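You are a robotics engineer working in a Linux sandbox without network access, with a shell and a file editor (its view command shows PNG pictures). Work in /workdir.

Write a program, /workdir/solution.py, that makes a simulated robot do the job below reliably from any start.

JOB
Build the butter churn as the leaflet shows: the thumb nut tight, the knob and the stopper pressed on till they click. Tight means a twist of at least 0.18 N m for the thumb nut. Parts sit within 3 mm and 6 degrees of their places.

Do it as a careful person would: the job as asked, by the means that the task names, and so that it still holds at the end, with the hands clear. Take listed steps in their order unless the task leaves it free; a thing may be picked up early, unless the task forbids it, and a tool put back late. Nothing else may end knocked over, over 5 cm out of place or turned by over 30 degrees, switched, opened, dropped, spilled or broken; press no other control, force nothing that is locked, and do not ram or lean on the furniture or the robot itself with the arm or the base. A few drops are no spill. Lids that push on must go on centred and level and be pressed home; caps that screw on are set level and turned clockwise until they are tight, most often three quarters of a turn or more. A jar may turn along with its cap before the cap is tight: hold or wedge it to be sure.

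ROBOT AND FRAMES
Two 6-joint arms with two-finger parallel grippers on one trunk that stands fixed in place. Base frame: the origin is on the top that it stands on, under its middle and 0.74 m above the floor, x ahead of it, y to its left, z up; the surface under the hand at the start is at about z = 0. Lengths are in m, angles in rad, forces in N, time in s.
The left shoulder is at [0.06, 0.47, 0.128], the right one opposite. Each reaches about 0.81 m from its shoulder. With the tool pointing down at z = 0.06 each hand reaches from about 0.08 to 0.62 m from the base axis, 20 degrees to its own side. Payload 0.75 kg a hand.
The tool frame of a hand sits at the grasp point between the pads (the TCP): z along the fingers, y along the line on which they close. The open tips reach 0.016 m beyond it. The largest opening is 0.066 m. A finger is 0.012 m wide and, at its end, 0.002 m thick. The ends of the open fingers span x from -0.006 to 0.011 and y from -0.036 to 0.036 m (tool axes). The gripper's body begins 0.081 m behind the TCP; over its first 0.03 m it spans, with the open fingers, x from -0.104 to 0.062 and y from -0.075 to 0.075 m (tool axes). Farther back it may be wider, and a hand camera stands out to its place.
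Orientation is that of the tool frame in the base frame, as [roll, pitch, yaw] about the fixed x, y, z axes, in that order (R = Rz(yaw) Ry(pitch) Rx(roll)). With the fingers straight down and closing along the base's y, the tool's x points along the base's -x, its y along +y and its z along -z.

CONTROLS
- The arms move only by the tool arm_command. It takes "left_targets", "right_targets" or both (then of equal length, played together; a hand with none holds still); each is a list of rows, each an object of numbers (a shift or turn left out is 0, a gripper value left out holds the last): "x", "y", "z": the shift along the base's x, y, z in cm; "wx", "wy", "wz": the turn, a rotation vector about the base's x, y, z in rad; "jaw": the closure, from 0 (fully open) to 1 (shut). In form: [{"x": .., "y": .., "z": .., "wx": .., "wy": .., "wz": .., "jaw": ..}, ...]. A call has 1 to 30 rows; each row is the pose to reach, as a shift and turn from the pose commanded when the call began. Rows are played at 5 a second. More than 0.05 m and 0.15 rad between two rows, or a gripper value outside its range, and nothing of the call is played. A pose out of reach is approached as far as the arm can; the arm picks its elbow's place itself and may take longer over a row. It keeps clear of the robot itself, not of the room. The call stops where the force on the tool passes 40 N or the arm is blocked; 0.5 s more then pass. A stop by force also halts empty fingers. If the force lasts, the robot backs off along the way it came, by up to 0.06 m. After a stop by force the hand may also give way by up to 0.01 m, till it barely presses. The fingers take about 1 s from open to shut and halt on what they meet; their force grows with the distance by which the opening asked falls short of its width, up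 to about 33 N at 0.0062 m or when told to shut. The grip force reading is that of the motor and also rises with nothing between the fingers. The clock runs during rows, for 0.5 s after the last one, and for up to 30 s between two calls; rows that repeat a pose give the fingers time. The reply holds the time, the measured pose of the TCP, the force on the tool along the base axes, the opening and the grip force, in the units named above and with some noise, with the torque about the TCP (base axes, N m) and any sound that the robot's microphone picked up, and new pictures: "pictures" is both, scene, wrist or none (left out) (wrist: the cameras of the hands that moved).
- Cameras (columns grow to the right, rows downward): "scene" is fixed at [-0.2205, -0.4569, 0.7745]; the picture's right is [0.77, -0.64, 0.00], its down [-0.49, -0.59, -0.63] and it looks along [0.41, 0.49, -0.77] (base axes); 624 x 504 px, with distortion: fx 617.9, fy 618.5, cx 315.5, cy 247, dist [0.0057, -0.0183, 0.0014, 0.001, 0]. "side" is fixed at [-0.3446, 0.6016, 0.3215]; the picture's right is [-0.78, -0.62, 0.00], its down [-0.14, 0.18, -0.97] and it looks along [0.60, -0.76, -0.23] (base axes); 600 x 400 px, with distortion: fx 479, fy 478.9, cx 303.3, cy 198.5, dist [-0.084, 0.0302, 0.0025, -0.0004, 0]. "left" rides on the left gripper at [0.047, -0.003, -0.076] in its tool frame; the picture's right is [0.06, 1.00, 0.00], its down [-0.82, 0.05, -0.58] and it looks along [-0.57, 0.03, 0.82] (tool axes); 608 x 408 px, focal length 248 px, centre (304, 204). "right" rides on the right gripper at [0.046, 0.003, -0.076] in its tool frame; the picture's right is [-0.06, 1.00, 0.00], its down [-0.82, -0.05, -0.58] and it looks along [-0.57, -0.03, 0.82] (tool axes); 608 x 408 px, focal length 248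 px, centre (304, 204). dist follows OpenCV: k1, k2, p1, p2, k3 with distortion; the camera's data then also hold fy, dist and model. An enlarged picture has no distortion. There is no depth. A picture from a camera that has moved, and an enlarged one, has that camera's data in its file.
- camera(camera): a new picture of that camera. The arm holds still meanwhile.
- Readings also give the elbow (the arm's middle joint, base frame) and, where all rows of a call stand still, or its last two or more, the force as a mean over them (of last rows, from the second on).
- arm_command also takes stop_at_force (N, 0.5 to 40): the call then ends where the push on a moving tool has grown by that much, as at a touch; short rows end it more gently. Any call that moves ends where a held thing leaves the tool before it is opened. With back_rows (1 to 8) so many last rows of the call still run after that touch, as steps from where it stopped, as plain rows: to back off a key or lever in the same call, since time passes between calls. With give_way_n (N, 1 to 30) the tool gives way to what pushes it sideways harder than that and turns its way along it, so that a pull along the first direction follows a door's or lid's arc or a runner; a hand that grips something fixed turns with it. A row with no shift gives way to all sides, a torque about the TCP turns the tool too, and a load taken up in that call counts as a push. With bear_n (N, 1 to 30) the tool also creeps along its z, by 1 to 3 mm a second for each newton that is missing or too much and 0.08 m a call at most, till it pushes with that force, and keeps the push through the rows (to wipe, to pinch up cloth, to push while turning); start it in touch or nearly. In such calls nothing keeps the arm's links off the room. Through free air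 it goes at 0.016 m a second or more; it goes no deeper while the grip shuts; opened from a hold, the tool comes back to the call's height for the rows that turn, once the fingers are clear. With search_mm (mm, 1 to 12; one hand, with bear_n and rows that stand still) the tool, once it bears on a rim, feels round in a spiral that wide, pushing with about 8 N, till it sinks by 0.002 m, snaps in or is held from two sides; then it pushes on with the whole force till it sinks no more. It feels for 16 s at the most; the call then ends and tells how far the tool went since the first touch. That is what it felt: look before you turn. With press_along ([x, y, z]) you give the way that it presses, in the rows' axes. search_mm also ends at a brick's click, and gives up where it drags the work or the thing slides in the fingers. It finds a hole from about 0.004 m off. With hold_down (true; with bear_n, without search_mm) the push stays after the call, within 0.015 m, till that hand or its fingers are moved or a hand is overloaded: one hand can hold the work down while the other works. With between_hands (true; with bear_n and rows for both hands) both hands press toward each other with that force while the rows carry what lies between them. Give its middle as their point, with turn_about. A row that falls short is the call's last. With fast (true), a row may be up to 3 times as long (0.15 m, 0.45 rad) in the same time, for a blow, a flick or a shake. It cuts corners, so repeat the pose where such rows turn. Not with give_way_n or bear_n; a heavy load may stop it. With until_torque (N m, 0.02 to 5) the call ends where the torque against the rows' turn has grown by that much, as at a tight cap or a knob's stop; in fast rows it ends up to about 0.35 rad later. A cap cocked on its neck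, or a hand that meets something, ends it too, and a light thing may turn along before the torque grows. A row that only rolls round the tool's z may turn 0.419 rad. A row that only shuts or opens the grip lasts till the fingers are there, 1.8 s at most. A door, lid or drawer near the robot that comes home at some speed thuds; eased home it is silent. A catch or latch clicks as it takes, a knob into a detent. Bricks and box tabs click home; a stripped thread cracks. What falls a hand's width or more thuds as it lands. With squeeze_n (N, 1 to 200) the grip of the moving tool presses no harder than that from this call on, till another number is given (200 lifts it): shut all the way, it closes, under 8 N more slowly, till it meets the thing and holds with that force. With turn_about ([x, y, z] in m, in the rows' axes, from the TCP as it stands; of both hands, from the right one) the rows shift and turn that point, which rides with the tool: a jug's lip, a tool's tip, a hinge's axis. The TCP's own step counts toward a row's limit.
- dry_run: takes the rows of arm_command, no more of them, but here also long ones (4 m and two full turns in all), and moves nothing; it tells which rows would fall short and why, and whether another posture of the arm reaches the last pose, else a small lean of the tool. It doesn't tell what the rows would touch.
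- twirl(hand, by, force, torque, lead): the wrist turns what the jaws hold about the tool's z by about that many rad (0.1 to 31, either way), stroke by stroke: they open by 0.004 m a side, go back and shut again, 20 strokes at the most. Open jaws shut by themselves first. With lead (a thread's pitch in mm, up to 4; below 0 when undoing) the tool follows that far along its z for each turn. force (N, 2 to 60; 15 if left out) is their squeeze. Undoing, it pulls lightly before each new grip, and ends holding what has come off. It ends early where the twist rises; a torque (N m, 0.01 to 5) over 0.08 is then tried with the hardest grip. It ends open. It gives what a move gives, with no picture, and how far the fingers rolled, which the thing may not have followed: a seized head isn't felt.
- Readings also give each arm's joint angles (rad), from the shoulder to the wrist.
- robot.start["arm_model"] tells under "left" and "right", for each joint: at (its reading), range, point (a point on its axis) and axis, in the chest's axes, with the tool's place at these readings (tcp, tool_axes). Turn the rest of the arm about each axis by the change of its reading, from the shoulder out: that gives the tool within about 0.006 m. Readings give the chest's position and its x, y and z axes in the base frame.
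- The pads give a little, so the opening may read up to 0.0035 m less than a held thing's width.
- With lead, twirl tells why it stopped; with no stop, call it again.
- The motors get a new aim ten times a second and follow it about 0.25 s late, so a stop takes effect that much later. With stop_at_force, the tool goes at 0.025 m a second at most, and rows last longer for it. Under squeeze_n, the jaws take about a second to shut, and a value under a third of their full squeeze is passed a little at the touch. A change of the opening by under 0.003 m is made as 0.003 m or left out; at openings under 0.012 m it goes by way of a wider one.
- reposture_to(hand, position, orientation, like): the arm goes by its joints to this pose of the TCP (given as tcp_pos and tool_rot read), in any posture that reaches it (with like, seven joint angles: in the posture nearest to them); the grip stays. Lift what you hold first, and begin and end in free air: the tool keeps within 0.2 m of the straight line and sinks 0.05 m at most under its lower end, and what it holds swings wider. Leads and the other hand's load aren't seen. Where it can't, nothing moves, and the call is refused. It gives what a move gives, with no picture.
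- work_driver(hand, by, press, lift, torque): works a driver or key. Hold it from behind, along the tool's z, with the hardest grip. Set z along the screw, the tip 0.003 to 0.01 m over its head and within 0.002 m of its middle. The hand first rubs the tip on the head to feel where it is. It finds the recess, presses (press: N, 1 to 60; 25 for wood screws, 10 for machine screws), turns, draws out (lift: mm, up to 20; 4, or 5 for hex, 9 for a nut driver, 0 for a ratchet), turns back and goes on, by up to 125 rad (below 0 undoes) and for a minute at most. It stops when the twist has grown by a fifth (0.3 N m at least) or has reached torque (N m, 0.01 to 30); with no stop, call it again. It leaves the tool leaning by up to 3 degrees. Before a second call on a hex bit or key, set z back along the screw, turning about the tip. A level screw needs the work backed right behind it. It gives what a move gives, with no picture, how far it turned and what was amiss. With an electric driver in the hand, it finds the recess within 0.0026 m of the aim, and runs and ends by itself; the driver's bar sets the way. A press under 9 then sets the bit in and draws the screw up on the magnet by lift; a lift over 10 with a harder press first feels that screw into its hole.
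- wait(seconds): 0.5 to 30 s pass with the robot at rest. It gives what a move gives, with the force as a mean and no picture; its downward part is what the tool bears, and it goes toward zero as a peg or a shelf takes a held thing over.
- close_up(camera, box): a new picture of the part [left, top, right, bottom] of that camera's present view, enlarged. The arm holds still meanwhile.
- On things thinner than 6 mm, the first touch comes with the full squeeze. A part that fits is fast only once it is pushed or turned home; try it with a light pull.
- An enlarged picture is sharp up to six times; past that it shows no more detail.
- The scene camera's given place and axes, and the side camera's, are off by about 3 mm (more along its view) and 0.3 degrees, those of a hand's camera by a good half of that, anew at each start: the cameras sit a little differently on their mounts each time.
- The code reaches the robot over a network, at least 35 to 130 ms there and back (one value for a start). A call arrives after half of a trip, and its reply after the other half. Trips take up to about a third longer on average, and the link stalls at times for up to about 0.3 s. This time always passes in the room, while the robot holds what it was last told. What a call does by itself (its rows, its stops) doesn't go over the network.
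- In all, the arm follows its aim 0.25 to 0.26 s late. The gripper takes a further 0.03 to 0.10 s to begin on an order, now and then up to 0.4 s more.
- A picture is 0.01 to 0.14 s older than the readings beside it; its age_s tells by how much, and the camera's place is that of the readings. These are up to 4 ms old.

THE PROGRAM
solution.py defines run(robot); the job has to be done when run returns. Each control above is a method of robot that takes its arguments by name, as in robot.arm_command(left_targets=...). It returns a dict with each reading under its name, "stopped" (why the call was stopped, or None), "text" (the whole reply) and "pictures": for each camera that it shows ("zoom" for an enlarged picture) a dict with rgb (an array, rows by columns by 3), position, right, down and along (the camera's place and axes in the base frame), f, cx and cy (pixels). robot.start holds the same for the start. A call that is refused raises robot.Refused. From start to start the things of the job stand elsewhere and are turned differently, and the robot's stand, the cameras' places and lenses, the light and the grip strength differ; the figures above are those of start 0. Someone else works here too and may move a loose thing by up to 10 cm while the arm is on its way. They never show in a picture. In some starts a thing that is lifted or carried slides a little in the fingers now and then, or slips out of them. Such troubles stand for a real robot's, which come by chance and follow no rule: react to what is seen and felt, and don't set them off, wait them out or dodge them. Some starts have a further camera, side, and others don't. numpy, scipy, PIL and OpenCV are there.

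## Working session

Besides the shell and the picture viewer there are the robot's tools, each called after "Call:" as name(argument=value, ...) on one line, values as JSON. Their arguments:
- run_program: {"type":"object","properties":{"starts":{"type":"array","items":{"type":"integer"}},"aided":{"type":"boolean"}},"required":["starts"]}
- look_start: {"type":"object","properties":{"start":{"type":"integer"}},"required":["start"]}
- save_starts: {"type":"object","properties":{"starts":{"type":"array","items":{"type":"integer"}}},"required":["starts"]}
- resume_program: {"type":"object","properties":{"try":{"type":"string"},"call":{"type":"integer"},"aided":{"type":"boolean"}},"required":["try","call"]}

Start 0 reads:
clock: 0.0
left_tcp_pos: [0.29, 0.0105, 0.2253]
left_tool_rot: [3.128, -0.007, -3.142]
left_contact_force: [0.4, -0.1, 0.7]
left_wrist_torque: [-0.01, -0.02, 0.01]
left_grip_width: 0.0661
left_grip_force: 0.0
left_joint angles: [1.107, 0.677, 0.0, 0.553, 0.0, 1.927, 1.105]
left_elbow: [0.1651, 0.261, 0.3251]
right_tcp_pos: [0.2708, -0.2287, 0.3311]
right_tool_rot: [-3.135, -0.005, -3.14]
right_contact_force: [-0.2, -0.3, 0.2]
right_wrist_torque: [0.0, 0.0, -0.02]
right_grip_width: 0.0661
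right_grip_force: 0.0
right_joint angles: [0.853, -0.068, 0.0, 1.3, 0.0, 1.92, 0.85]
right_elbow: [0.086, -0.44, 0.4309]
chest position: [0.0001, 0.0, 0.128]
chest axes: [[1.0, 0.0004, 0.0], [-0.0004, 1.0, 0.0], [0.0, 0.0, 1.0]]
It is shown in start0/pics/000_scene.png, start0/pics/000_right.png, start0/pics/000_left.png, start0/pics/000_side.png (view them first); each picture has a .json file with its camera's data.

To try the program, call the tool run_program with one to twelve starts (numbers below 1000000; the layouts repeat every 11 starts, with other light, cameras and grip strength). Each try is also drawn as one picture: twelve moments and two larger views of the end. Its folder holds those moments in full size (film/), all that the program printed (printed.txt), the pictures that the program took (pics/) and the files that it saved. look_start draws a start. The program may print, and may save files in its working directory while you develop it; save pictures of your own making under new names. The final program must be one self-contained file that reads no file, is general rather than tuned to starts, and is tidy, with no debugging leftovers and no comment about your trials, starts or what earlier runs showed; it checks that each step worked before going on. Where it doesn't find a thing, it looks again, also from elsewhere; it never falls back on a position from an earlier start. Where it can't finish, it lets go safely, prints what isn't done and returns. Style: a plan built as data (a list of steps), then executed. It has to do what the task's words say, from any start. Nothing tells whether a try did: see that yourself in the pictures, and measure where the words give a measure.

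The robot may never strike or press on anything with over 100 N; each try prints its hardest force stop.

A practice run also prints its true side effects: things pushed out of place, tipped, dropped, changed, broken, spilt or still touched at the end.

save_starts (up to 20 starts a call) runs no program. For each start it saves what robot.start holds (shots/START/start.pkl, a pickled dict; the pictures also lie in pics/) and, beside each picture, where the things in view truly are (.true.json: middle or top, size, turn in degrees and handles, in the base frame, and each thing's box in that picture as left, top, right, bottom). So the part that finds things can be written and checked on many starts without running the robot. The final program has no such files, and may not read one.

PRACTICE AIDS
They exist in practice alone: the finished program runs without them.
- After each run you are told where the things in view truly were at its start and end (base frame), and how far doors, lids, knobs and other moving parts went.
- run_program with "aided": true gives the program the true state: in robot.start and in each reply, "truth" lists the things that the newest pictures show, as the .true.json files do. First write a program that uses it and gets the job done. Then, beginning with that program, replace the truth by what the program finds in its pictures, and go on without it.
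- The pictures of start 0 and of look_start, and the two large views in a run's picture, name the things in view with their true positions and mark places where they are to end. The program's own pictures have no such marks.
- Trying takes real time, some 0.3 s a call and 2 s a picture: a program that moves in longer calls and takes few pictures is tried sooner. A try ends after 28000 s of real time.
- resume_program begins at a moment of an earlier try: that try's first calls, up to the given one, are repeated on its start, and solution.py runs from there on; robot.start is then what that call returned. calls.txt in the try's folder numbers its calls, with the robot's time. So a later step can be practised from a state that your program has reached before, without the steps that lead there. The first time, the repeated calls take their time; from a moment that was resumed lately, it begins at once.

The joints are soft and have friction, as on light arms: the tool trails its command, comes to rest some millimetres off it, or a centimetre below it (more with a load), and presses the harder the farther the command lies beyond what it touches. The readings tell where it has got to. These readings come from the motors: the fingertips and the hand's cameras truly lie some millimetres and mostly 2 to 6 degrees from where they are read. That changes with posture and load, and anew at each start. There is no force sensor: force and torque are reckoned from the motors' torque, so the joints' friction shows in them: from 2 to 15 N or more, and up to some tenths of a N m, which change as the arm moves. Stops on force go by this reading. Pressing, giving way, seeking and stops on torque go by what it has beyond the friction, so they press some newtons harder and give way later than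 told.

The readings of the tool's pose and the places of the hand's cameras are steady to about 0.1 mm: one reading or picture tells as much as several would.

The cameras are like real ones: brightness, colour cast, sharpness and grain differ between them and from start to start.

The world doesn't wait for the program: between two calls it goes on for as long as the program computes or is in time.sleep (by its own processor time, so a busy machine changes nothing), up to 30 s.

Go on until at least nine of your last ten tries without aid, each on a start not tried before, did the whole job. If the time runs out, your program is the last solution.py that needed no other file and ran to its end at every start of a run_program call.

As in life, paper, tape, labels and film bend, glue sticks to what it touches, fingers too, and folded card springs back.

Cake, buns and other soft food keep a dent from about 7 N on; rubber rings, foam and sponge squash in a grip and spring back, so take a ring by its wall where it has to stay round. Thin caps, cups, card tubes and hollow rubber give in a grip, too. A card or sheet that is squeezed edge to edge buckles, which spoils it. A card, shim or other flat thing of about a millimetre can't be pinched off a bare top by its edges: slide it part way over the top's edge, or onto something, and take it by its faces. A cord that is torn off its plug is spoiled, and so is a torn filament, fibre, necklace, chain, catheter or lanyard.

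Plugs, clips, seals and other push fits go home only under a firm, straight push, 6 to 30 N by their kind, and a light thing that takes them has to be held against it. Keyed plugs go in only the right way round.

```bash
cd /workdir; ls -laR . | head -60; nproc; free -g; python3 -c "import numpy, scipy, cv2, PIL; print(numpy.__version__, scipy.__version__, cv2.__version__, PIL.__version__)"; cat start0/pics/*.json
```

```text
.:
total 16
drwxr-xr-x  4 agent agent 4096 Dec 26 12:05 .
drwxr-xr-x 22 root  root  4096 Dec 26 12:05 ..
drwxr-xr-x  2 agent agent 4096 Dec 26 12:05 pics
drwxr-xr-x  3 agent agent 4096 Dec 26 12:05 start0

./pics:
total 8
drwxr-xr-x 2 agent agent 4096 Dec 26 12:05 .
drwxr-xr-x 4 agent agent 4096 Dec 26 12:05 ..

./start0:
total 12
drwxr-xr-x 3 agent agent 4096 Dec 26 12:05 .
drwxr-xr-x 4 agent agent 4096 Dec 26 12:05 ..
drwxr-xr-x 2 agent agent 4096 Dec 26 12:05 pics

./start0/pics:
total 1440
drwxr-xr-x 2 agent agent   4096 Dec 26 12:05 .
drwxr-xr-x 3 agent agent   4096 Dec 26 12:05 ..
-rw-r--r-- 1 agent agent    198 Jan  1  1970 000_left.json
-rw-r--r-- 1 agent agent 360046 Jan  1  1970 000_left.png
-rw-r--r-- 1 agent agent    198 Jan  1  1970 000_right.json
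-rw-r--r-- 1 agent agent 300343 Jan  1  1970 000_right.png
-rw-r--r-- 1 agent agent    274 Jan  1  1970 000_scene.json
-rw-r--r-- 1 agent agent 448290 Jan  1  1970 000_scene.png
-rw-r--r-- 1 agent agent    276 Jan  1  1970 000_side.json
-rw-r--r-- 1 agent agent 332563 Jan  1  1970 000_side.png
2
               total        used        free      shared  buff/cache   available
Mem:               3           0           3           0           0           3
Swap:              0           0           0
2.3.5 1.16.1 4.12.0 12.3.0
{"position": [0.2431, 0.0064, 0.3013], "right": [-0.0584, 0.9981, 0.0147], "down": [0.8206, 0.0396, 0.5702], "along": [0.5685, 0.0454, -0.8214], "f": 248.2, "cx": 304.0, "cy": 204.0, "age_s": 0.043}{"position": [0.2251, -0.226, 0.407], "right": [0.059, 0.9983, -0.0078], "down": [0.8197, -0.0439, 0.5711], "along": [0.5698, -0.0401, -0.8208], "f": 248.2, "cx": 304.0, "cy": 204.0, "age_s": 0.023}{"position": [-0.2205, -0.4569, 0.7745], "right": [0.7697, -0.6383, 0.0], "down": [-0.4934, -0.595, -0.6344], "along": [0.405, 0.4883, -0.773], "f": 617.9, "cx": 315.5, "cy": 247.0, "fy": 618.5, "dist": [0.0057, -0.0183, 0.0014, 0.001, 0], "model": "radial", "age_s": 0.047}{"position": [-0.3446, 0.6016, 0.3215], "right": [-0.7843, -0.6203, 0.0], "down": [-0.1416, 0.179, -0.9736], "along": [0.604, -0.7636, -0.2282], "f": 479.0, "cx": 303.3, "cy": 198.5, "fy": 478.9, "dist": [-0.084, 0.0302, 0.0025, -0.0004, 0], "model": "radial", "age_s": 0.046}
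```

View /workdir/start0/pics/000_scene.png

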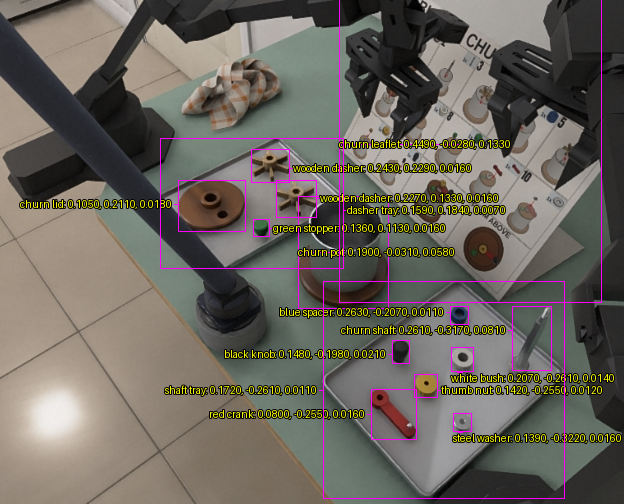

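View /workdir/start0/pics/000_right.png

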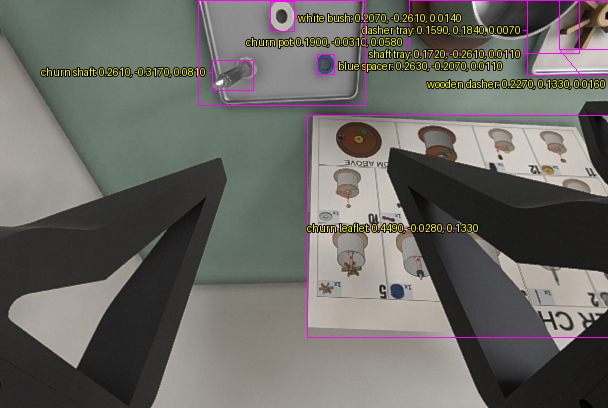

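View /workdir/start0/pics/000_left.png

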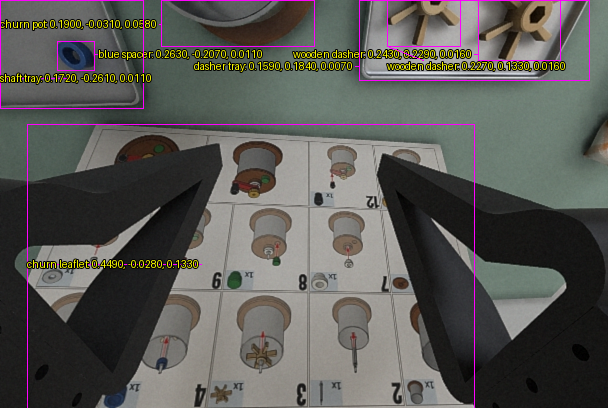

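View /workdir/start0/pics/000_side.png

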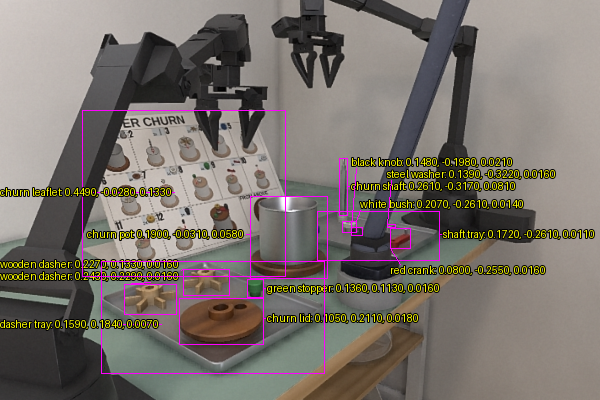

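Call:
save_starts(starts=[0,1,2,3,4,5,6,7,8,9,10,11,12,13,14,15,16,17,18,19])

```text
shots/0: start.pkl, pics/000_scene.true.json, pics/000_right.true.json, pics/000_left.true.json, pics/000_side.true.json
shots/1: start.pkl, pics/000_scene.true.json, pics/000_right.true.json, pics/000_left.true.json, pics/000_side.true.json
shots/2: start.pkl, pics/000_scene.true.json, pics/000_right.true.json, pics/000_left.true.json, pics/000_side.true.json
shots/3: start.pkl, pics/000_scene.true.json, pics/000_right.true.json, pics/000_left.true.json, pics/000_side.true.json
shots/4: start.pkl, pics/000_scene.true.json, pics/000_right.true.json, pics/000_left.true.json, pics/000_side.true.json
shots/5: start.pkl, pics/000_scene.true.json, pics/000_right.true.json, pics/000_left.true.json, pics/000_side.true.json
shots/6: start.pkl, pics/000_scene.true.json, pics/000_right.true.json, pics/000_left.true.json, pics/000_side.true.json
shots/7: start.pkl, pics/000_scene.true.json, pics/000_right.true.json, pics/000_left.true.json, pics/000_side.true.json
shots/8: start.pkl, pics/000_scene.true.json, pics/000_right.true.json, pics/000_left.true.json, pics/000_side.true.json
shots/9: start.pkl, pics/000_scene.true.json, pics/000_right.true.json, pics/000_left.true.json, pics/000_side.true.json
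shots/10: start.pkl, pics/000_scene.true.json, pics/000_right.true.json, pics/000_left.true.json, pics/000_side.true.json
shots/11: start.pkl, pics/000_scene.true.json, pics/000_right.true.json, pics/000_left.true.json, pics/000_side.true.json
shots/12: start.pkl, pics/000_scene.true.json, pics/000_right.true.json, pics/000_left.true.json, pics/000_side.true.json
shots/13: start.pkl, pics/000_scene.true.json, pics/000_right.true.json, pics/000_left.true.json, pics/000_side.true.json
shots/14: start.pkl, pics/000_scene.true.json, pics/000_right.true.json, pics/000_left.true.json, pics/000_side.true.json
shots/15: start.pkl, pics/000_scene.true.json, pics/000_right.true.json, pics/000_left.true.json, pics/000_side.true.json
shots/16: start.pkl, pics/000_scene.true.json, pics/000_right.true.json, pics/000_left.true.json, pics/000_side.true.json
shots/17: start.pkl, pics/000_scene.true.json, pics/000_right.true.json, pics/000_left.true.json, pics/000_side.true.json
shots/18: start.pkl, pics/000_scene.true.json, pics/000_right.true.json, pics/000_left.true.json, pics/000_side.true.json
shots/19: start.pkl, pics/000_scene.true.json, pics/000_right.true.json, pics/000_left.true.json, pics/000_side.true.json
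```

```bash
cd /workdir; ls shots/0/pics shots/1/pics; cat shots/0/pics/000_scene.true.json; echo; python3 -c "
import pickle
s=pickle.load(open('shots/0/start.pkl','rb'))
for k,v in s.items():
    if k=='pictures':
        for c,p in v.items(): print(c,{a:(b.shape if a=='rgb' else b) for a,b in p.items()})
    else: print(k,':',v)
"
```

```text
shots/0/pics:
000_left.json
000_left.png
000_left.true.json
000_right.json
000_right.png
000_right.true.json
000_scene.json
000_scene.png
000_scene.true.json
000_side.json
000_side.png
000_side.true.json

shots/1/pics:
000_left.json
000_left.png
000_left.true.json
000_right.json
000_right.png
000_right.true.json
000_scene.json
000_scene.png
000_scene.true.json
000_side.json
000_side.png
000_side.true.json
{"time_s": 0.0, "things": [{"name": "churn pot", "centre": [0.19, -0.031, 0.058], "size": [0.14, 0.14, 0.116], "yaw": -92.0, "tilt": 0, "foot_top_z": [0.0, 0.116], "box": [298, 196, 388, 308]}, {"name": "churn shaft", "centre": [0.261, -0.317, 0.081], "size": [0.02, 0.02, 0.154], "yaw": -91.0, "tilt": 0, "foot_top_z": [0.004, 0.158], "box": [512, 306, 551, 370]}, {"name": "wooden dasher", "centre": [0.243, 0.229, 0.016], "size": [0.066, 0.074, 0.024], "yaw": -92.0, "tilt": 0, "foot_top_z": [0.004, 0.028], "box": [251, 149, 289, 182]}, {"name": "blue spacer", "centre": [0.263, -0.207, 0.011], "size": [0.024, 0.024, 0.014], "yaw": -91.0, "tilt": 0, "foot_top_z": [0.004, 0.018], "box": [450, 306, 468, 324]}, {"name": "wooden dasher", "centre": [0.227, 0.133, 0.016], "size": [0.066, 0.074, 0.024], "yaw": -92.0, "tilt": 0, "foot_top_z": [0.004, 0.028], "box": [276, 180, 316, 217]}, {"name": "churn lid", "centre": [0.105, 0.211, 0.018], "size": [0.112, 0.112, 0.028], "yaw": -92.0, "tilt": 0, "foot_top_z": [0.004, 0.032], "box": [178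, 180, 245, 231]}, {"name": "white bush", "centre": [0.207, -0.261, 0.014], "size": [0.03, 0.03, 0.02], "yaw": -91.0, "tilt": 0, "foot_top_z": [0.004, 0.024], "box": [451, 347, 473, 371]}, {"name": "red crank", "centre": [0.08, -0.255, 0.016], "size": [0.076, 0.022, 0.024], "yaw": -91.0, "tilt": 0, "foot_top_z": [0.004, 0.028], "box": [371, 389, 416, 439]}, {"name": "steel washer", "centre": [0.139, -0.322, 0.016], "size": [0.022, 0.022, 0.003], "yaw": -91.0, "tilt": 0, "foot_top_z": [0.014, 0.017], "box": [453, 413, 471, 431]}, {"name": "green stopper", "centre": [0.136, 0.113, 0.016], "size": [0.024, 0.024, 0.024], "yaw": -92.0, "tilt": 0, "foot_top_z": [0.004, 0.028], "box": [253, 219, 269, 236]}, {"name": "thumb nut", "centre": [0.142, -0.255, 0.012], "size": [0.03, 0.03, 0.015], "yaw": -91.0, "tilt": 0, "foot_top_z": [0.004, 0.019], "box": [414, 374, 437, 397]}, {"name": "black knob", "centre": [0.148, -0.198, 0.021], "size": [0.023, 0.023, 0.034], "yaw": -91.0, "tilt": 0, "foot_top_z": [0.004, 0.038], "box": [392, 340, 409, 363]}, {"name": "churn leaflet", "centre": [0.449, -0.028, 0.133], "size": [0.42, 0.193, 0.265], "yaw": -96.0, "tilt": 0, "foot_top_z": [0.0, 0.265], "box": [339, -8, 601, 302]}, {"name": "dasher tray", "centre": [0.159, 0.184, 0.007], "size": [0.205, 0.275, 0.014], "yaw": -92.0, "tilt": 0, "foot_top_z": [0.0, 0.014], "box": [160, 138, 343, 268]}, {"name": "shaft tray", "centre": [0.172, -0.261, 0.011], "size": [0.205, 0.275, 0.022], "yaw": -91.0, "tilt": 0, "foot_top_z": [0.0, 0.022], "box": [323, 281, 564, 498]}]}
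stopped : None
text : clock: 0.0
left_tcp_pos: [0.29, 0.0105, 0.2253]
left_tool_rot: [3.128, -0.007, -3.142]
left_contact_force: [0.4, -0.1, 0.7]
left_wrist_torque: [-0.01, -0.02, 0.01]
left_grip_width: 0.0661
left_grip_force: 0.0
left_joint angles: [1.107, 0.677, 0.0, 0.553, 0.0, 1.927, 1.105]
left_elbow: [0.1651, 0.261, 0.3251]
right_tcp_pos: [0.2708, -0.2287, 0.3311]
right_tool_rot: [-3.135, -0.005, -3.14]
right_contact_force: [-0.2, -0.3, 0.2]
right_wrist_torque: [0.0, 0.0, -0.02]
right_grip_width: 0.0661
right_grip_force: 0.0
right_joint angles: [0.853, -0.068, 0.0, 1.3, 0.0, 1.92, 0.85]
right_elbow: [0.086, -0.44, 0.4309]
chest position: [0.0001, 0.0, 0.128]
chest axes: [[1.0, 0.0004, 0.0], [-0.0004, 1.0, 0.0], [0.0, 0.0, 1.0]]
clock : 0.0
left_tcp_pos : [0.29, 0.0105, 0.2253]
left_tool_rot : [3.128, -0.007, -3.142]
left_contact_force : [0.4, -0.1, 0.7]
left_wrist_torque : [-0.01, -0.02, 0.01]
left_grip_width : 0.0661
left_grip_force : 0.0
left_joint angles : [1.107, 0.677, 0.0, 0.553, 0.0, 1.927, 1.105]
left_elbow : [0.1651, 0.261, 0.3251]
right_tcp_pos : [0.2708, -0.2287, 0.3311]
right_tool_rot : [-3.135, -0.005, -3.14]
right_contact_force : [-0.2, -0.3, 0.2]
right_wrist_torque : [0.0, 0.0, -0.02]
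right_grip_width : 0.0661
right_grip_force : 0.0
right_joint angles : [0.853, -0.068, 0.0, 1.3, 0.0, 1.92, 0.85]
right_elbow : [0.086, -0.44, 0.4309]
chest position : [0.0001, 0.0, 0.128]
chest axes : [[1.0, 0.0004, 0.0], [-0.0004, 1.0, 0.0], [0.0, 0.0, 1.0]]
scene {'position': array([-0.2205, -0.4569,  0.7745]), 'right': array([ 0.7697, -0.6383,  0.    ]), 'down': array([-0.4934, -0.595 , -0.6344]), 'along': array([ 0.405 ,  0.4883, -0.773 ]), 'f': 617.9, 'cx': 315.5, 'cy': 247.0, 'fy': 618.5, 'dist': array([ 0.0057, -0.0183,  0.0014,  0.001 ,  0.    ]), 'model': 'radial', 'age_s': 0.047, 'rgb': (504, 624, 3)}
right {'position': array([ 0.2251, -0.226 ,  0.407 ]), 'right': array([ 0.059 ,  0.9983, -0.0078]), 'down': array([ 0.8197, -0.0439,  0.5711]), 'along': array([ 0.5698, -0.0401, -0.8208]), 'f': 248.2, 'cx': 304.0, 'cy': 204.0, 'age_s': 0.023, 'rgb': (408, 608, 3)}
left {'position': array([0.2431, 0.0064, 0.3013]), 'right': array([-0.0584,  0.9981,  0.0147]), 'down': array([0.8206, 0.0396, 0.5702]), 'along': array([ 0.5685,  0.0454, -0.8214]), 'f': 248.2, 'cx': 304.0, 'cy': 204.0, 'age_s': 0.043, 'rgb': (408, 608, 3)}
side {'position': array([-0.3446,  0.6016,  0.3215]), 'right': array([-0.7843, -0.6203,  0.    ]), 'down': array([-0.1416,  0.179 , -0.9736]), 'along': array([ 0.604 , -0.7636, -0.2282]), 'f': 479.0, 'cx': 303.3, 'cy': 198.5, 'fy': 478.9, 'dist': array([-0.084 ,  0.0302,  0.0025, -0.0004,  0.    ]), 'model': 'radial', 'age_s': 0.046, 'rgb': (400, 600, 3)}
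arm_model : {'left': {'at': [1.10671, 0.67649, 0.0, 0.55344, 0.00052, 1.92754, 1.10532], 'range': [[-3.05433, 3.05433], [-1.81514, 1.22173], [0.0, 0.0], [0.03491, 3.10669], [-3.05433, 3.05433], [-1.8326, 2.19911], [-3.05433, 3.05433]], 'point': [[0.06, 0.47, -0.048], [0.06, 0.47, 0.0], [0.06, 0.47, 0.0], [0.1648, 0.2605, 0.1967], [0.2492, 0.092, 0.2635], [0.2914, 0.0077, 0.297], [0.2906, 0.0091, 0.1922]], 'axis': [[0.0, 0.0, -1.0], [0.8942, 0.4476, 0.0], [0.0, 0.0, 0.0], [0.8942, 0.4476, 0.0], [-0.4218, 0.8428, -0.3343], [0.8943, 0.4474, -0.0005], [0.0076, -0.014, 0.9999]], 'slides': [False, False, False, False, False, False, False], 'tcp': [0.29, 0.0105, 0.0973], 'tool_axes': [[-1.0, 0.0008, 0.0068], [0.0009, 0.9999, 0.014], [-0.0068, 0.014, -0.9999]]}, 'right': {'at': [0.85294, -0.06772, 0.0, 1.29975, -0.00052, 1.91934, 0.85067], 'range': [[-3.05433, 3.05433], [-1.81514, 1.22173], [0.0, 0.0], [0.03491, 3.10669], [-3.05433, 3.05433], [-1.8326, 2.19911], [-3.05433, 3.05433]], 'point': [[0.06, -0.47, -0.048], [0.06, -0.47, 0.0], [0.06, -0.47, 0.0], [0.0857, -0.4405, 0.3034], [0.2098, -0.2984, 0.3698], [0.2719, -0.2274, 0.4031], [0.2712, -0.2282, 0.2983]], 'axis': [[0.0, 0.0, 1.0], [-0.7532, 0.6578, 0.0], [0.0, 0.0, 0.0], [-0.7532, 0.6578, 0.0], [0.6204, 0.7104, 0.3323], [-0.7531, 0.658, -0.0006], [-0.006, -0.0077, -1.0]], 'slides': [False, False, False, False, False, False, False], 'tcp': [0.2708, -0.2289, 0.2033], 'tool_axes': [[-1.0, -0.0013, 0.0052], [-0.0013, 1.0, -0.0077], [-0.0052, -0.0077, -1.0]]}}
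```

```bash
cd /workdir; mkdir -p v; python3 -c "
import pickle, numpy as np, cv2
ims=[]
for i in range(20):
    s=pickle.load(open(f'shots/{i}/start.pkl','rb'))
    print(i, list(s['pictures']), s['pictures']['scene']['rgb'].shape, s['pictures']['scene']['position'], s['pictures']['scene']['along'], s['pictures']['scene']['f'], s['left_tcp_pos'], s['right_tcp_pos'])
    ims.append(cv2.resize(s['pictures']['scene']['rgb'][...,::-1],(624,504)))
cv2.imwrite('v/sc_a.png',np.vstack([np.hstack(ims[0:3]),np.hstack(ims[3:6])]))
cv2.imwrite('v/sc_b.png',np.vstack([np.hstack(ims[6:9]),np.hstack(ims[9:12])]))
"
```

```text
0 ['scene', 'right', 'left', 'side'] (504, 624, 3) [-0.2205 -0.4569  0.7745] [ 0.405   0.4883 -0.773 ] 617.9 [0.29, 0.0105, 0.2253] [0.2708, -0.2287, 0.3311]
1 ['scene', 'right', 'left', 'side'] (504, 624, 3) [-0.5079  0.6944  0.9097] [ 0.52   -0.6018 -0.6061] 678.8 [0.2897, 0.0158, 0.2257] [0.3799, -0.4354, 0.3066]
2 ['scene', 'right', 'left', 'side'] (504, 624, 3) [-0.2574 -0.4777  0.8142] [ 0.5022  0.481  -0.7186] 604.0 [0.3956, 0.4705, 0.2041] [0.3108, -0.3267, 0.339]
3 ['scene', 'right', 'left', 'side'] (504, 624, 3) [-0.2963  0.4604  0.9367] [ 0.4407 -0.4831 -0.7566] 601.5 [0.3966, 0.4703, 0.2629] [0.3862, -0.4376, 0.2669]
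4 ['scene', 'right', 'left', 'side'] (504, 624, 3) [-0.0614 -0.434   0.9342] [ 0.2874  0.4596 -0.8403] 512.2 [0.3955, 0.471, 0.2045] [0.2712, -0.3186, 0.3177]
5 ['scene', 'right', 'left', 'side'] (504, 624, 3) [ 0.6201 -0.3592  0.8533] [-0.5282  0.3367 -0.7795] 676.7 [0.3531, 0.0341, 0.2285] [0.3681, -0.4182, 0.2523]
6 ['scene', 'right', 'left', 'side'] (504, 624, 3) [-0.4025  1.1044  1.1788] [ 0.3581 -0.6819 -0.6378] 678.8 [0.2901, 0.0107, 0.2249] [0.3858, -0.3753, 0.2565]
7 ['scene', 'right', 'left', 'side'] (504, 624, 3) [-0.2446 -0.4524  0.8488] [ 0.4674  0.4618 -0.7539] 591.7 [0.3958, 0.4696, 0.2047] [0.2968, -0.2958, 0.3422]
8 ['scene', 'right', 'left', 'side'] (504, 624, 3) [-0.3156  0.5453  0.842 ] [ 0.4619 -0.5623 -0.6859] 608.9 [0.3955, 0.4706, 0.2041] [0.3316, -0.35, 0.3253]
9 ['scene', 'right', 'left', 'side'] (504, 624, 3) [-0.2354 -0.4957  0.8135] [ 0.4594  0.5303 -0.7126] 559.8 [0.3964, 0.4707, 0.2606] [0.3267, -0.3076, 0.2647]
10 ['scene', 'right', 'left', 'side'] (504, 624, 3) [-0.3347 -0.392   0.8497] [ 0.574   0.3672 -0.732 ] 594.7 [0.3955, 0.4706, 0.2041] [0.2991, -0.351, 0.357]
11 ['scene', 'right', 'left', 'side'] (504, 624, 3) [-0.3666 -0.4354  0.7842] [ 0.5933  0.4245 -0.6839] 590.8 [0.3952, 0.47, 0.2043] [0.3188, -0.336, 0.3166]
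12 ['scene', 'right', 'left', 'side'] (504, 624, 3) [-0.2315  0.3852  0.8251] [ 0.4516 -0.4792 -0.7526] 502.8 [0.3531, 0.0357, 0.2258] [0.3356, -0.3856, 0.3397]
13 ['scene', 'right', 'left', 'side'] (504, 624, 3) [-0.24   -0.5021  0.8196] [ 0.4859  0.5203 -0.7023] 574.3 [0.3967, 0.4707, 0.2753] [0.3219, -0.3317, 0.2807]
14 ['scene', 'right', 'left', 'side'] (504, 624, 3) [-0.2736  0.4003  0.9786] [ 0.4184 -0.4288 -0.8006] 608.3 [0.3965, 0.4701, 0.2631] [0.3338, -0.4252, 0.2678]
15 ['scene', 'right', 'left', 'side'] (504, 624, 3) [-0.2923  0.6226  0.8002] [ 0.562  -0.5066 -0.6539] 560.5 [0.3968, 0.4712, 0.2924] [0.278, -0.3605, 0.2976]
16 ['scene', 'right', 'left', 'side'] (504, 624, 3) [-0.2015 -0.4411  0.8105] [ 0.4211  0.4343 -0.7963] 573.7 [0.2891, 0.0264, 0.2262] [0.3167, -0.311, 0.3394]
17 ['scene', 'right', 'left', 'side'] (504, 624, 3) [-0.1336 -0.4697  0.8079] [ 0.3687  0.4424 -0.8175] 664.0 [0.2896, 0.0174, 0.2255] [0.2873, -0.304, 0.3467]
18 ['scene', 'right', 'left', 'side'] (504, 624, 3) [-0.3515 -0.4574  0.8144] [ 0.5983  0.4234 -0.6802] 606.2 [0.3967, 0.4698, 0.276] [0.3415, -0.3761, 0.2794]
19 ['scene', 'right', 'left', 'side'] (504, 624, 3) [-0.3048  0.393   0.7162] [ 0.4938 -0.5078 -0.7059] 570.1 [0.2894, 0.0199, 0.2254] [0.3381, -0.2978, 0.2659]
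```

View /workdir/v/sc_a.png

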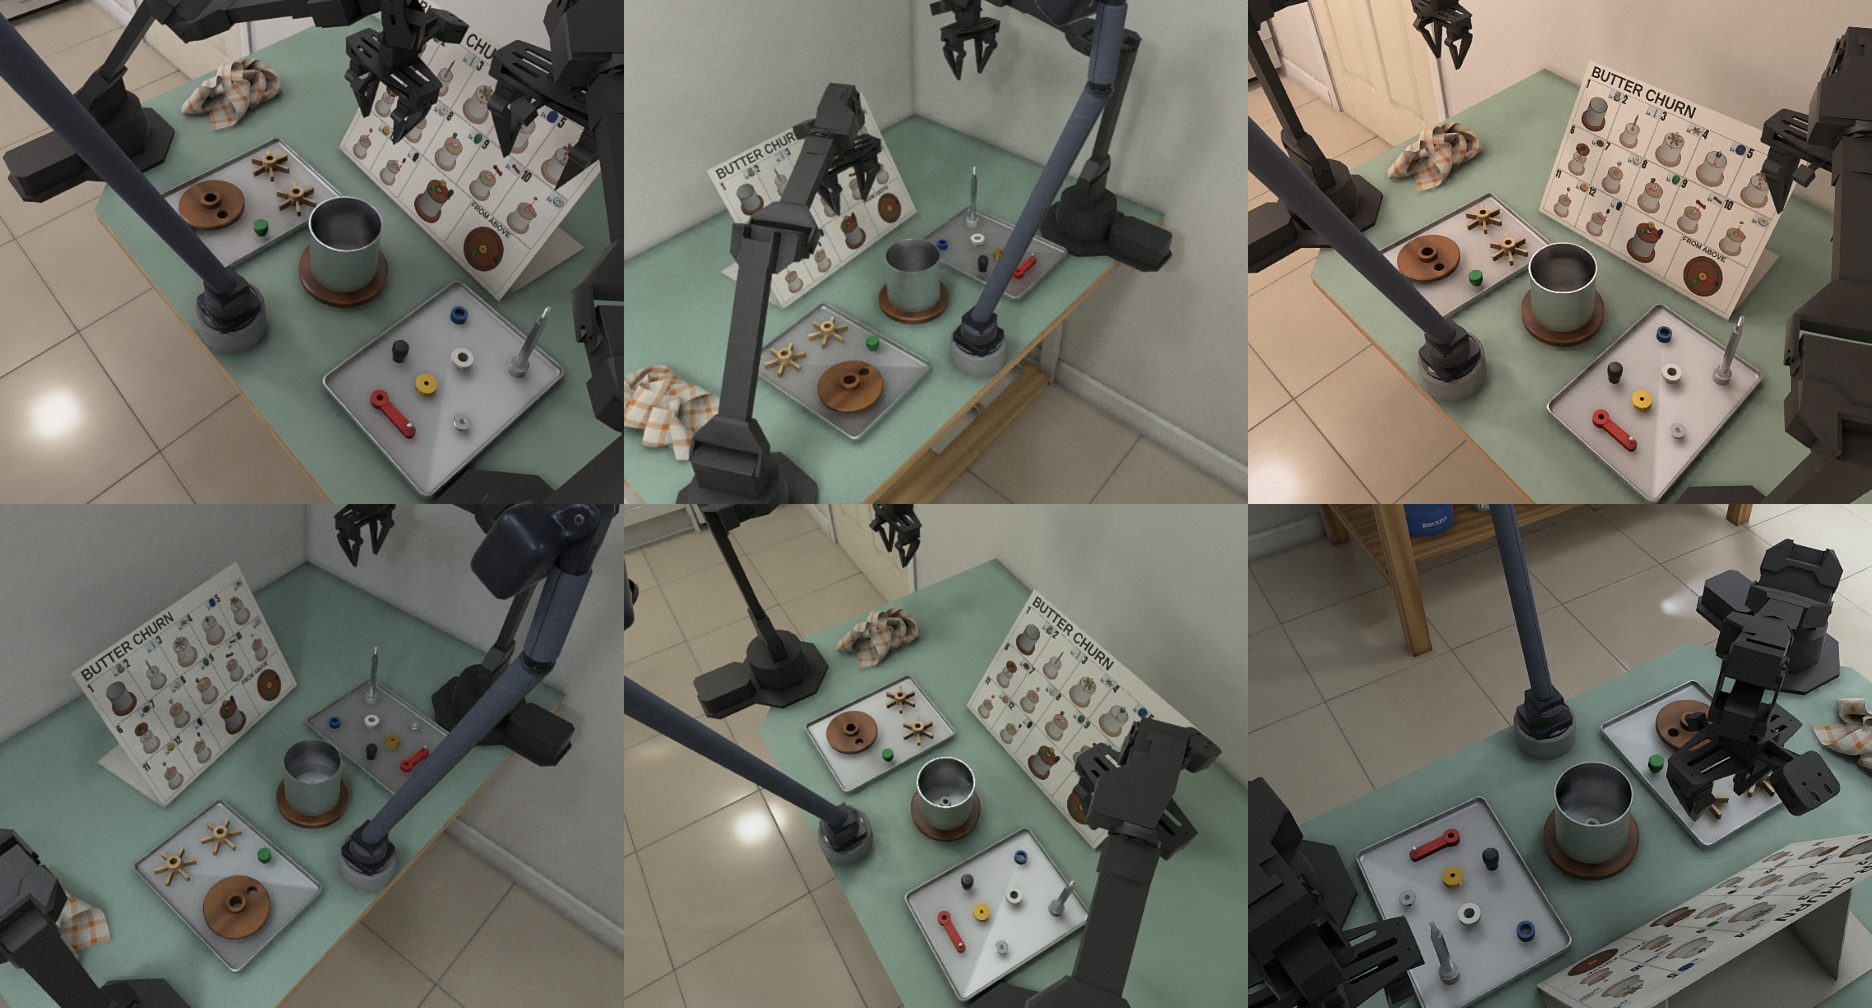

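View /workdir/v/sc_b.png

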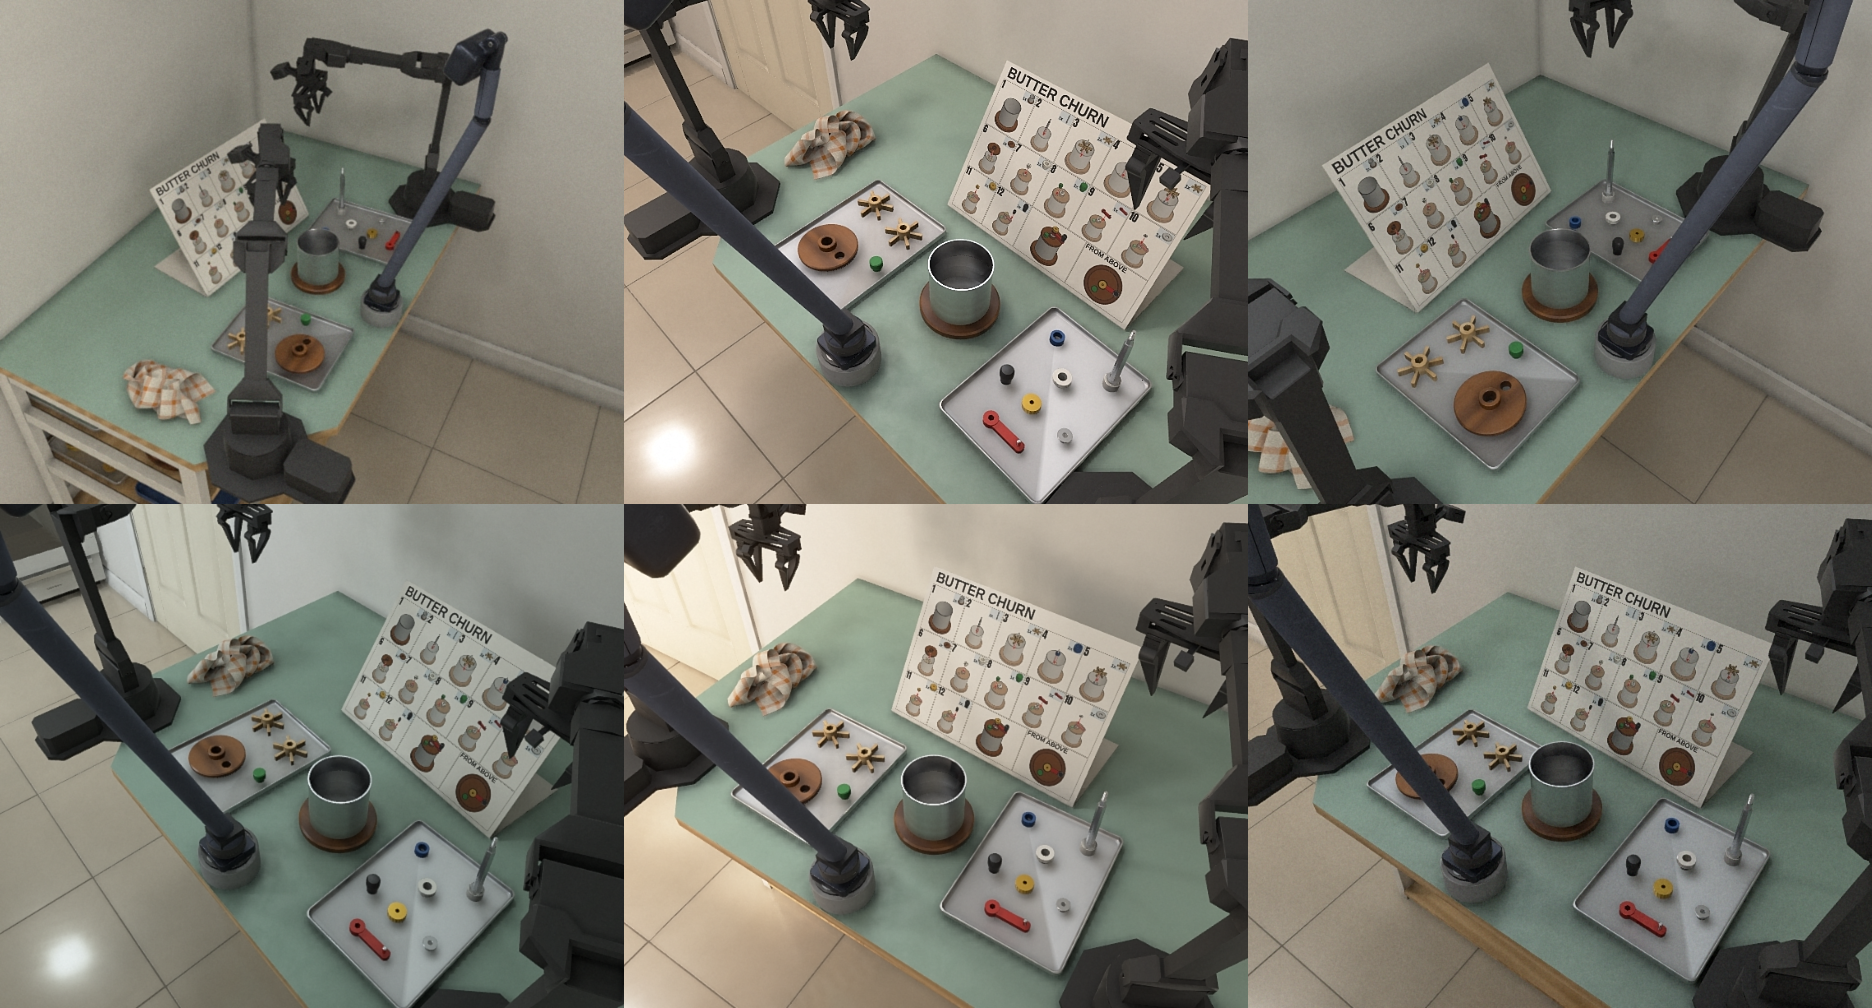

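```bash
cd /workdir; python3 -c "
import json
for i in range(20):
    th={}
    for c in ['scene','side','left','right']:
        try: d=json.load(open(f'shots/{i}/pics/000_{c}.true.json'))
        except: continue
        for t in d['things']:
            th[(t['name'],tuple(t['centre']))]=t
    print(i, ' | '.join(f\"{k[0].split()[-1] if 'tray' not in k[0] else k[0][:2]+'T'} {k[1][0]*1000:.0f},{k[1][1]*1000:.0f}\"+(f\" y{t['yaw']:.0f}\" if k[0].split()[-1] in ('pot','tray','leaflet','crank','lid','shaft','dasher') else '') for k,t in sorted(th.items())))
import collections
S=collections.defaultdict(set)
for i in range(20):
    for t in json.load(open(f'shots/{i}/pics/000_scene.true.json'))['things']: S[t['name']].add((tuple(t['size']),tuple(t['foot_top_z'])))
for k,v in S.items(): print(k,v)
"
```

```text
0 knob 148,-198 | spacer 263,-207 | leaflet 449,-28 y-96 | lid 105,211 y-92 | pot 190,-31 y-92 | shaft 261,-317 y-91 | daT 159,184 y-92 | stopper 136,113 | crank 80,-255 y-91 | shT 172,-261 y-91 | washer 139,-322 | nut 142,-255 | bush 207,-261 | dasher 227,133 y-92 | dasher 243,229 y-92
1 knob 142,-198 | spacer 257,-201 | leaflet 474,-49 y-86 | lid 114,208 y-86 | pot 190,-36 y-80 | shaft 260,-311 y-88 | daT 170,186 y-86 | stopper 155,113 | crank 77,-257 y-88 | shT 169,-259 y-88 | washer 139,-322 | nut 139,-255 | bush 204,-258 | dasher 243,143 y-86 | dasher 249,240 y-86
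2 knob 162,-187 | spacer 277,-194 | leaflet 459,-34 y-86 | lid 115,212 y-95 | pot 201,-40 y-78 | shaft 277,-304 y-90 | daT 167,182 y-95 | stopper 141,112 | napkin 315,443 | crank 95,-244 y-90 | shT 187,-249 y-90 | washer 154,-311 | nut 157,-244 | bush 222,-249 | dasher 233,128 y-95 | dasher 253,222 y-95
3 knob 151,-200 | spacer 265,-218 | lid 106,212 y-91 | pot 170,-44 y-74 | shaft 255,-327 y-95 | stopper 139,114 | napkin 315,443 | crank 79,-252 y-95 | shT 170,-264 y-95 | box 306,397 | washer 133,-323 | nut 141,-257 | bush 205,-268 | dasher 229,137 y-91 | dasher 243,233 y-91
4 knob 146,-200 | spacer 260,-211 | leaflet 480,-58 y-88 | lid 120,215 y-89 | pot 196,-47 y-100 | shaft 256,-321 y-92 | daT 176,191 y-89 | stopper 157,119 | napkin 315,443 | crank 77,-255 y-92 | shT 168,-263 y-92 | washer 134,-323 | nut 139,-257 | bush 203,-264 | dasher 246,144 y-89 | dasher 257,241 y-89
5 knob 165,-190 | spacer 279,-201 | leaflet 453,-22 y-93 | lid 118,207 y-90 | pot 202,-45 y-81 | shaft 275,-311 y-92 | daT 173,182 y-90 | stopper 153,110 | crank 96,-245 y-92 | shT 187,-253 y-92 | washer 153,-314 | nut 158,-247 | bush 222,-254 | dasher 243,134 y-90 | dasher 255,230 y-90
6 knob 142,-200 | spacer 257,-204 | leaflet 464,-69 y-99 | lid 106,216 y-89 | pot 195,-45 y-70 | shaft 260,-314 y-89 | daT 161,192 y-89 | stopper 142,120 | crank 76,-260 y-89 | shT 169,-262 y-89 | washer 138,-324 | nut 138,-257 | bush 204,-261 | dasher 232,145 y-89 | dasher 242,242 y-89
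7 knob 148,-205 | spacer 262,-218 | leaflet 457,-77 y-90 | lid 118,207 y-90 | pot 202,-53 y-84 | shaft 257,-328 y-93 | daT 173,182 y-90 | stopper 153,110 | napkin 315,443 | crank 78,-260 y-93 | shT 170,-269 y-93 | washer 135,-329 | nut 140,-262 | bush 205,-270 | dasher 243,134 y-90 | dasher 255,230 y-90
8 knob 150,-191 | spacer 265,-201 | leaflet 451,-37 y-84 | lid 101,215 y-90 | pot 170,-37 y-115 | shaft 262,-311 y-92 | daT 156,190 y-90 | stopper 136,118 | napkin 315,443 | crank 82,-246 y-92 | shT 173,-254 y-92 | washer 140,-314 | nut 144,-248 | bush 208,-255 | dasher 226,142 y-90 | dasher 238,238 y-90
9 knob 145,-192 | spacer 260,-196 | leaflet 484,-52 y-95 | lid 118,215 y-92 | pot 198,-51 y-91 | shaft 263,-306 y-88 | stopper 149,117 | napkin 315,443 | crank 79,-252 y-88 | shT 171,-253 y-88 | box 306,397 | washer 141,-316 | nut 141,-249 | bush 206,-252 | dasher 240,137 y-92 | dasher 256,233 y-92
10 knob 155,-189 | spacer 271,-194 | leaflet 453,-44 y-94 | lid 110,210 y-91 | pot 185,-53 y-92 | shaft 273,-304 y-89 | daT 165,184 y-91 | stopper 143,112 | napkin 315,443 | crank 89,-248 y-89 | shT 182,-250 y-89 | washer 151,-313 | nut 151,-246 | bush 217,-250 | dasher 234,134 y-91 | dasher 248,230 y-91
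11 knob 148,-198 | spacer 263,-207 | leaflet 449,-28 y-96 | lid 105,211 y-92 | pot 190,-31 y-92 | shaft 261,-317 y-91 | daT 159,184 y-92 | stopper 136,113 | napkin 315,443 | crank 80,-255 y-91 | shT 172,-261 y-91 | washer 139,-322 | nut 142,-255 | bush 207,-261 | dasher 227,133 y-92 | dasher 243,229 y-92
12 knob 142,-198 | spacer 257,-201 | leaflet 474,-49 y-86 | lid 114,208 y-86 | pot 190,-36 y-80 | shaft 260,-311 y-88 | daT 170,186 y-86 | stopper 155,113 | crank 77,-257 y-88 | shT 169,-259 y-88 | washer 139,-322 | nut 139,-255 | bush 204,-258 | dasher 243,143 y-86 | dasher 249,240 y-86
13 knob 162,-187 | spacer 277,-194 | leaflet 459,-34 y-86 | lid 115,212 y-95 | pot 201,-40 y-78 | shaft 277,-304 y-90 | stopper 141,112 | napkin 315,443 | crank 95,-244 y-90 | shT 187,-249 y-90 | washer 154,-311 | nut 157,-244 | bush 222,-249 | dasher 233,128 y-95 | dasher 253,222 y-95
14 knob 151,-200 | spacer 265,-218 | lid 106,212 y-91 | pot 170,-44 y-74 | shaft 255,-327 y-95 | stopper 139,114 | napkin 315,443 | crank 79,-252 y-95 | shT 170,-264 y-95 | washer 133,-323 | nut 141,-257 | bush 205,-268 | dasher 229,137 y-91 | dasher 243,233 y-91
15 knob 146,-200 | spacer 260,-211 | leaflet 480,-58 y-88 | lid 120,215 y-89 | pot 196,-47 y-100 | shaft 256,-321 y-92 | stopper 157,119 | napkin 315,443 | crank 77,-255 y-92 | shT 168,-263 y-92 | washer 134,-323 | nut 139,-257 | bush 203,-264 | dasher 246,144 y-89 | dasher 257,241 y-89
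16 knob 165,-190 | spacer 279,-201 | leaflet 453,-22 y-93 | lid 118,207 y-90 | pot 202,-45 y-81 | shaft 275,-311 y-92 | daT 173,182 y-90 | stopper 153,110 | crank 96,-245 y-92 | shT 187,-253 y-92 | washer 153,-314 | nut 158,-247 | bush 222,-254 | dasher 243,134 y-90 | dasher 255,230 y-90
17 knob 142,-200 | spacer 257,-204 | leaflet 464,-69 y-99 | lid 106,216 y-89 | pot 195,-45 y-70 | shaft 260,-314 y-89 | daT 161,192 y-89 | stopper 142,120 | crank 76,-260 y-89 | shT 169,-262 y-89 | washer 138,-324 | nut 138,-257 | bush 204,-261 | dasher 232,145 y-89 | dasher 242,242 y-89
18 knob 148,-205 | spacer 262,-218 | leaflet 457,-77 y-90 | lid 118,207 y-90 | pot 202,-53 y-84 | shaft 257,-328 y-93 | stopper 153,110 | napkin 315,443 | crank 78,-260 y-93 | shT 170,-269 y-93 | washer 135,-329 | nut 140,-262 | bush 205,-270 | dasher 243,134 y-90 | dasher 255,230 y-90
19 knob 150,-191 | spacer 265,-201 | leaflet 451,-37 y-84 | lid 101,215 y-90 | pot 170,-37 y-115 | shaft 262,-311 y-92 | daT 156,190 y-90 | stopper 136,118 | crank 82,-246 y-92 | shT 173,-254 y-92 | washer 139,-315 | nut 144,-248 | bush 208,-255 | dasher 226,142 y-90 | dasher 238,238 y-90Traceback (most recent call last):
  File "<string>", line 14, in <module>
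    for t in json.load(open(f'shots/{i}/pics/000_scene.true.json'))['things']: S[t['name']].add((tuple(t['size']),tuple(t['foot_top_z'])))
                                                                                                       ~^^^^^^^^
KeyError: 'size'
```

```bash
cd /workdir; cat > solution.py <<'E'
import numpy as np, cv2
def proj(p,X):
    d=np.array(X)-p['position']; z=d@p['along']
    return p['cx']+p['f']*(d@p['right'])/z, p['cy']+p['f']*(d@p['down'])/z
def run(robot):
    s=robot.start
    sc=s['pictures']['scene']
    n=0
    # leaflet
    for j,(u,v) in enumerate([(u,v) for v in (115,170,225,270) for u in (345,420,490)]):
        r=robot.close_up(camera='scene',box=[u-45,v-38,u+45,v+38])
        z=r['pictures']['zoom']; print(z['rgb'].shape,z['f'],z['cx'],z['cy'],r['clock'] if 'clock' in r else None)
        cv2.imwrite(f'lf_{j}.png',z['rgb'][...,::-1])
    print(r['text'])
    for t in s['truth'] if isinstance(s['truth'],list) else s['truth']['things']:
        print(t)
    for t in s['truth']:
        if 'size' not in t or 'tray' in t['name'] or 'leaflet' in t['name']: continue
        for cam in ('scene','side'):
            p=s['pictures'][cam]
            u,v=proj(p,t['centre'])
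            d=(np.array(t['centre'])-p['position'])@p['along']
            h=max(max(t['size'])*0.65*p['f']/d,25)
            try:
                r=robot.close_up(camera=cam,box=[int(u-h),int(v-h),int(u+h),int(v+h)])
            except robot.Refused as e:
                print(e); continue
            cv2.imwrite(f"p_{t['name'].replace(' ','_')}_{cam}_{n}.png",r['pictures']['zoom']['rgb'][...,::-1]); n+=1
E
```

```text
(no output)
```

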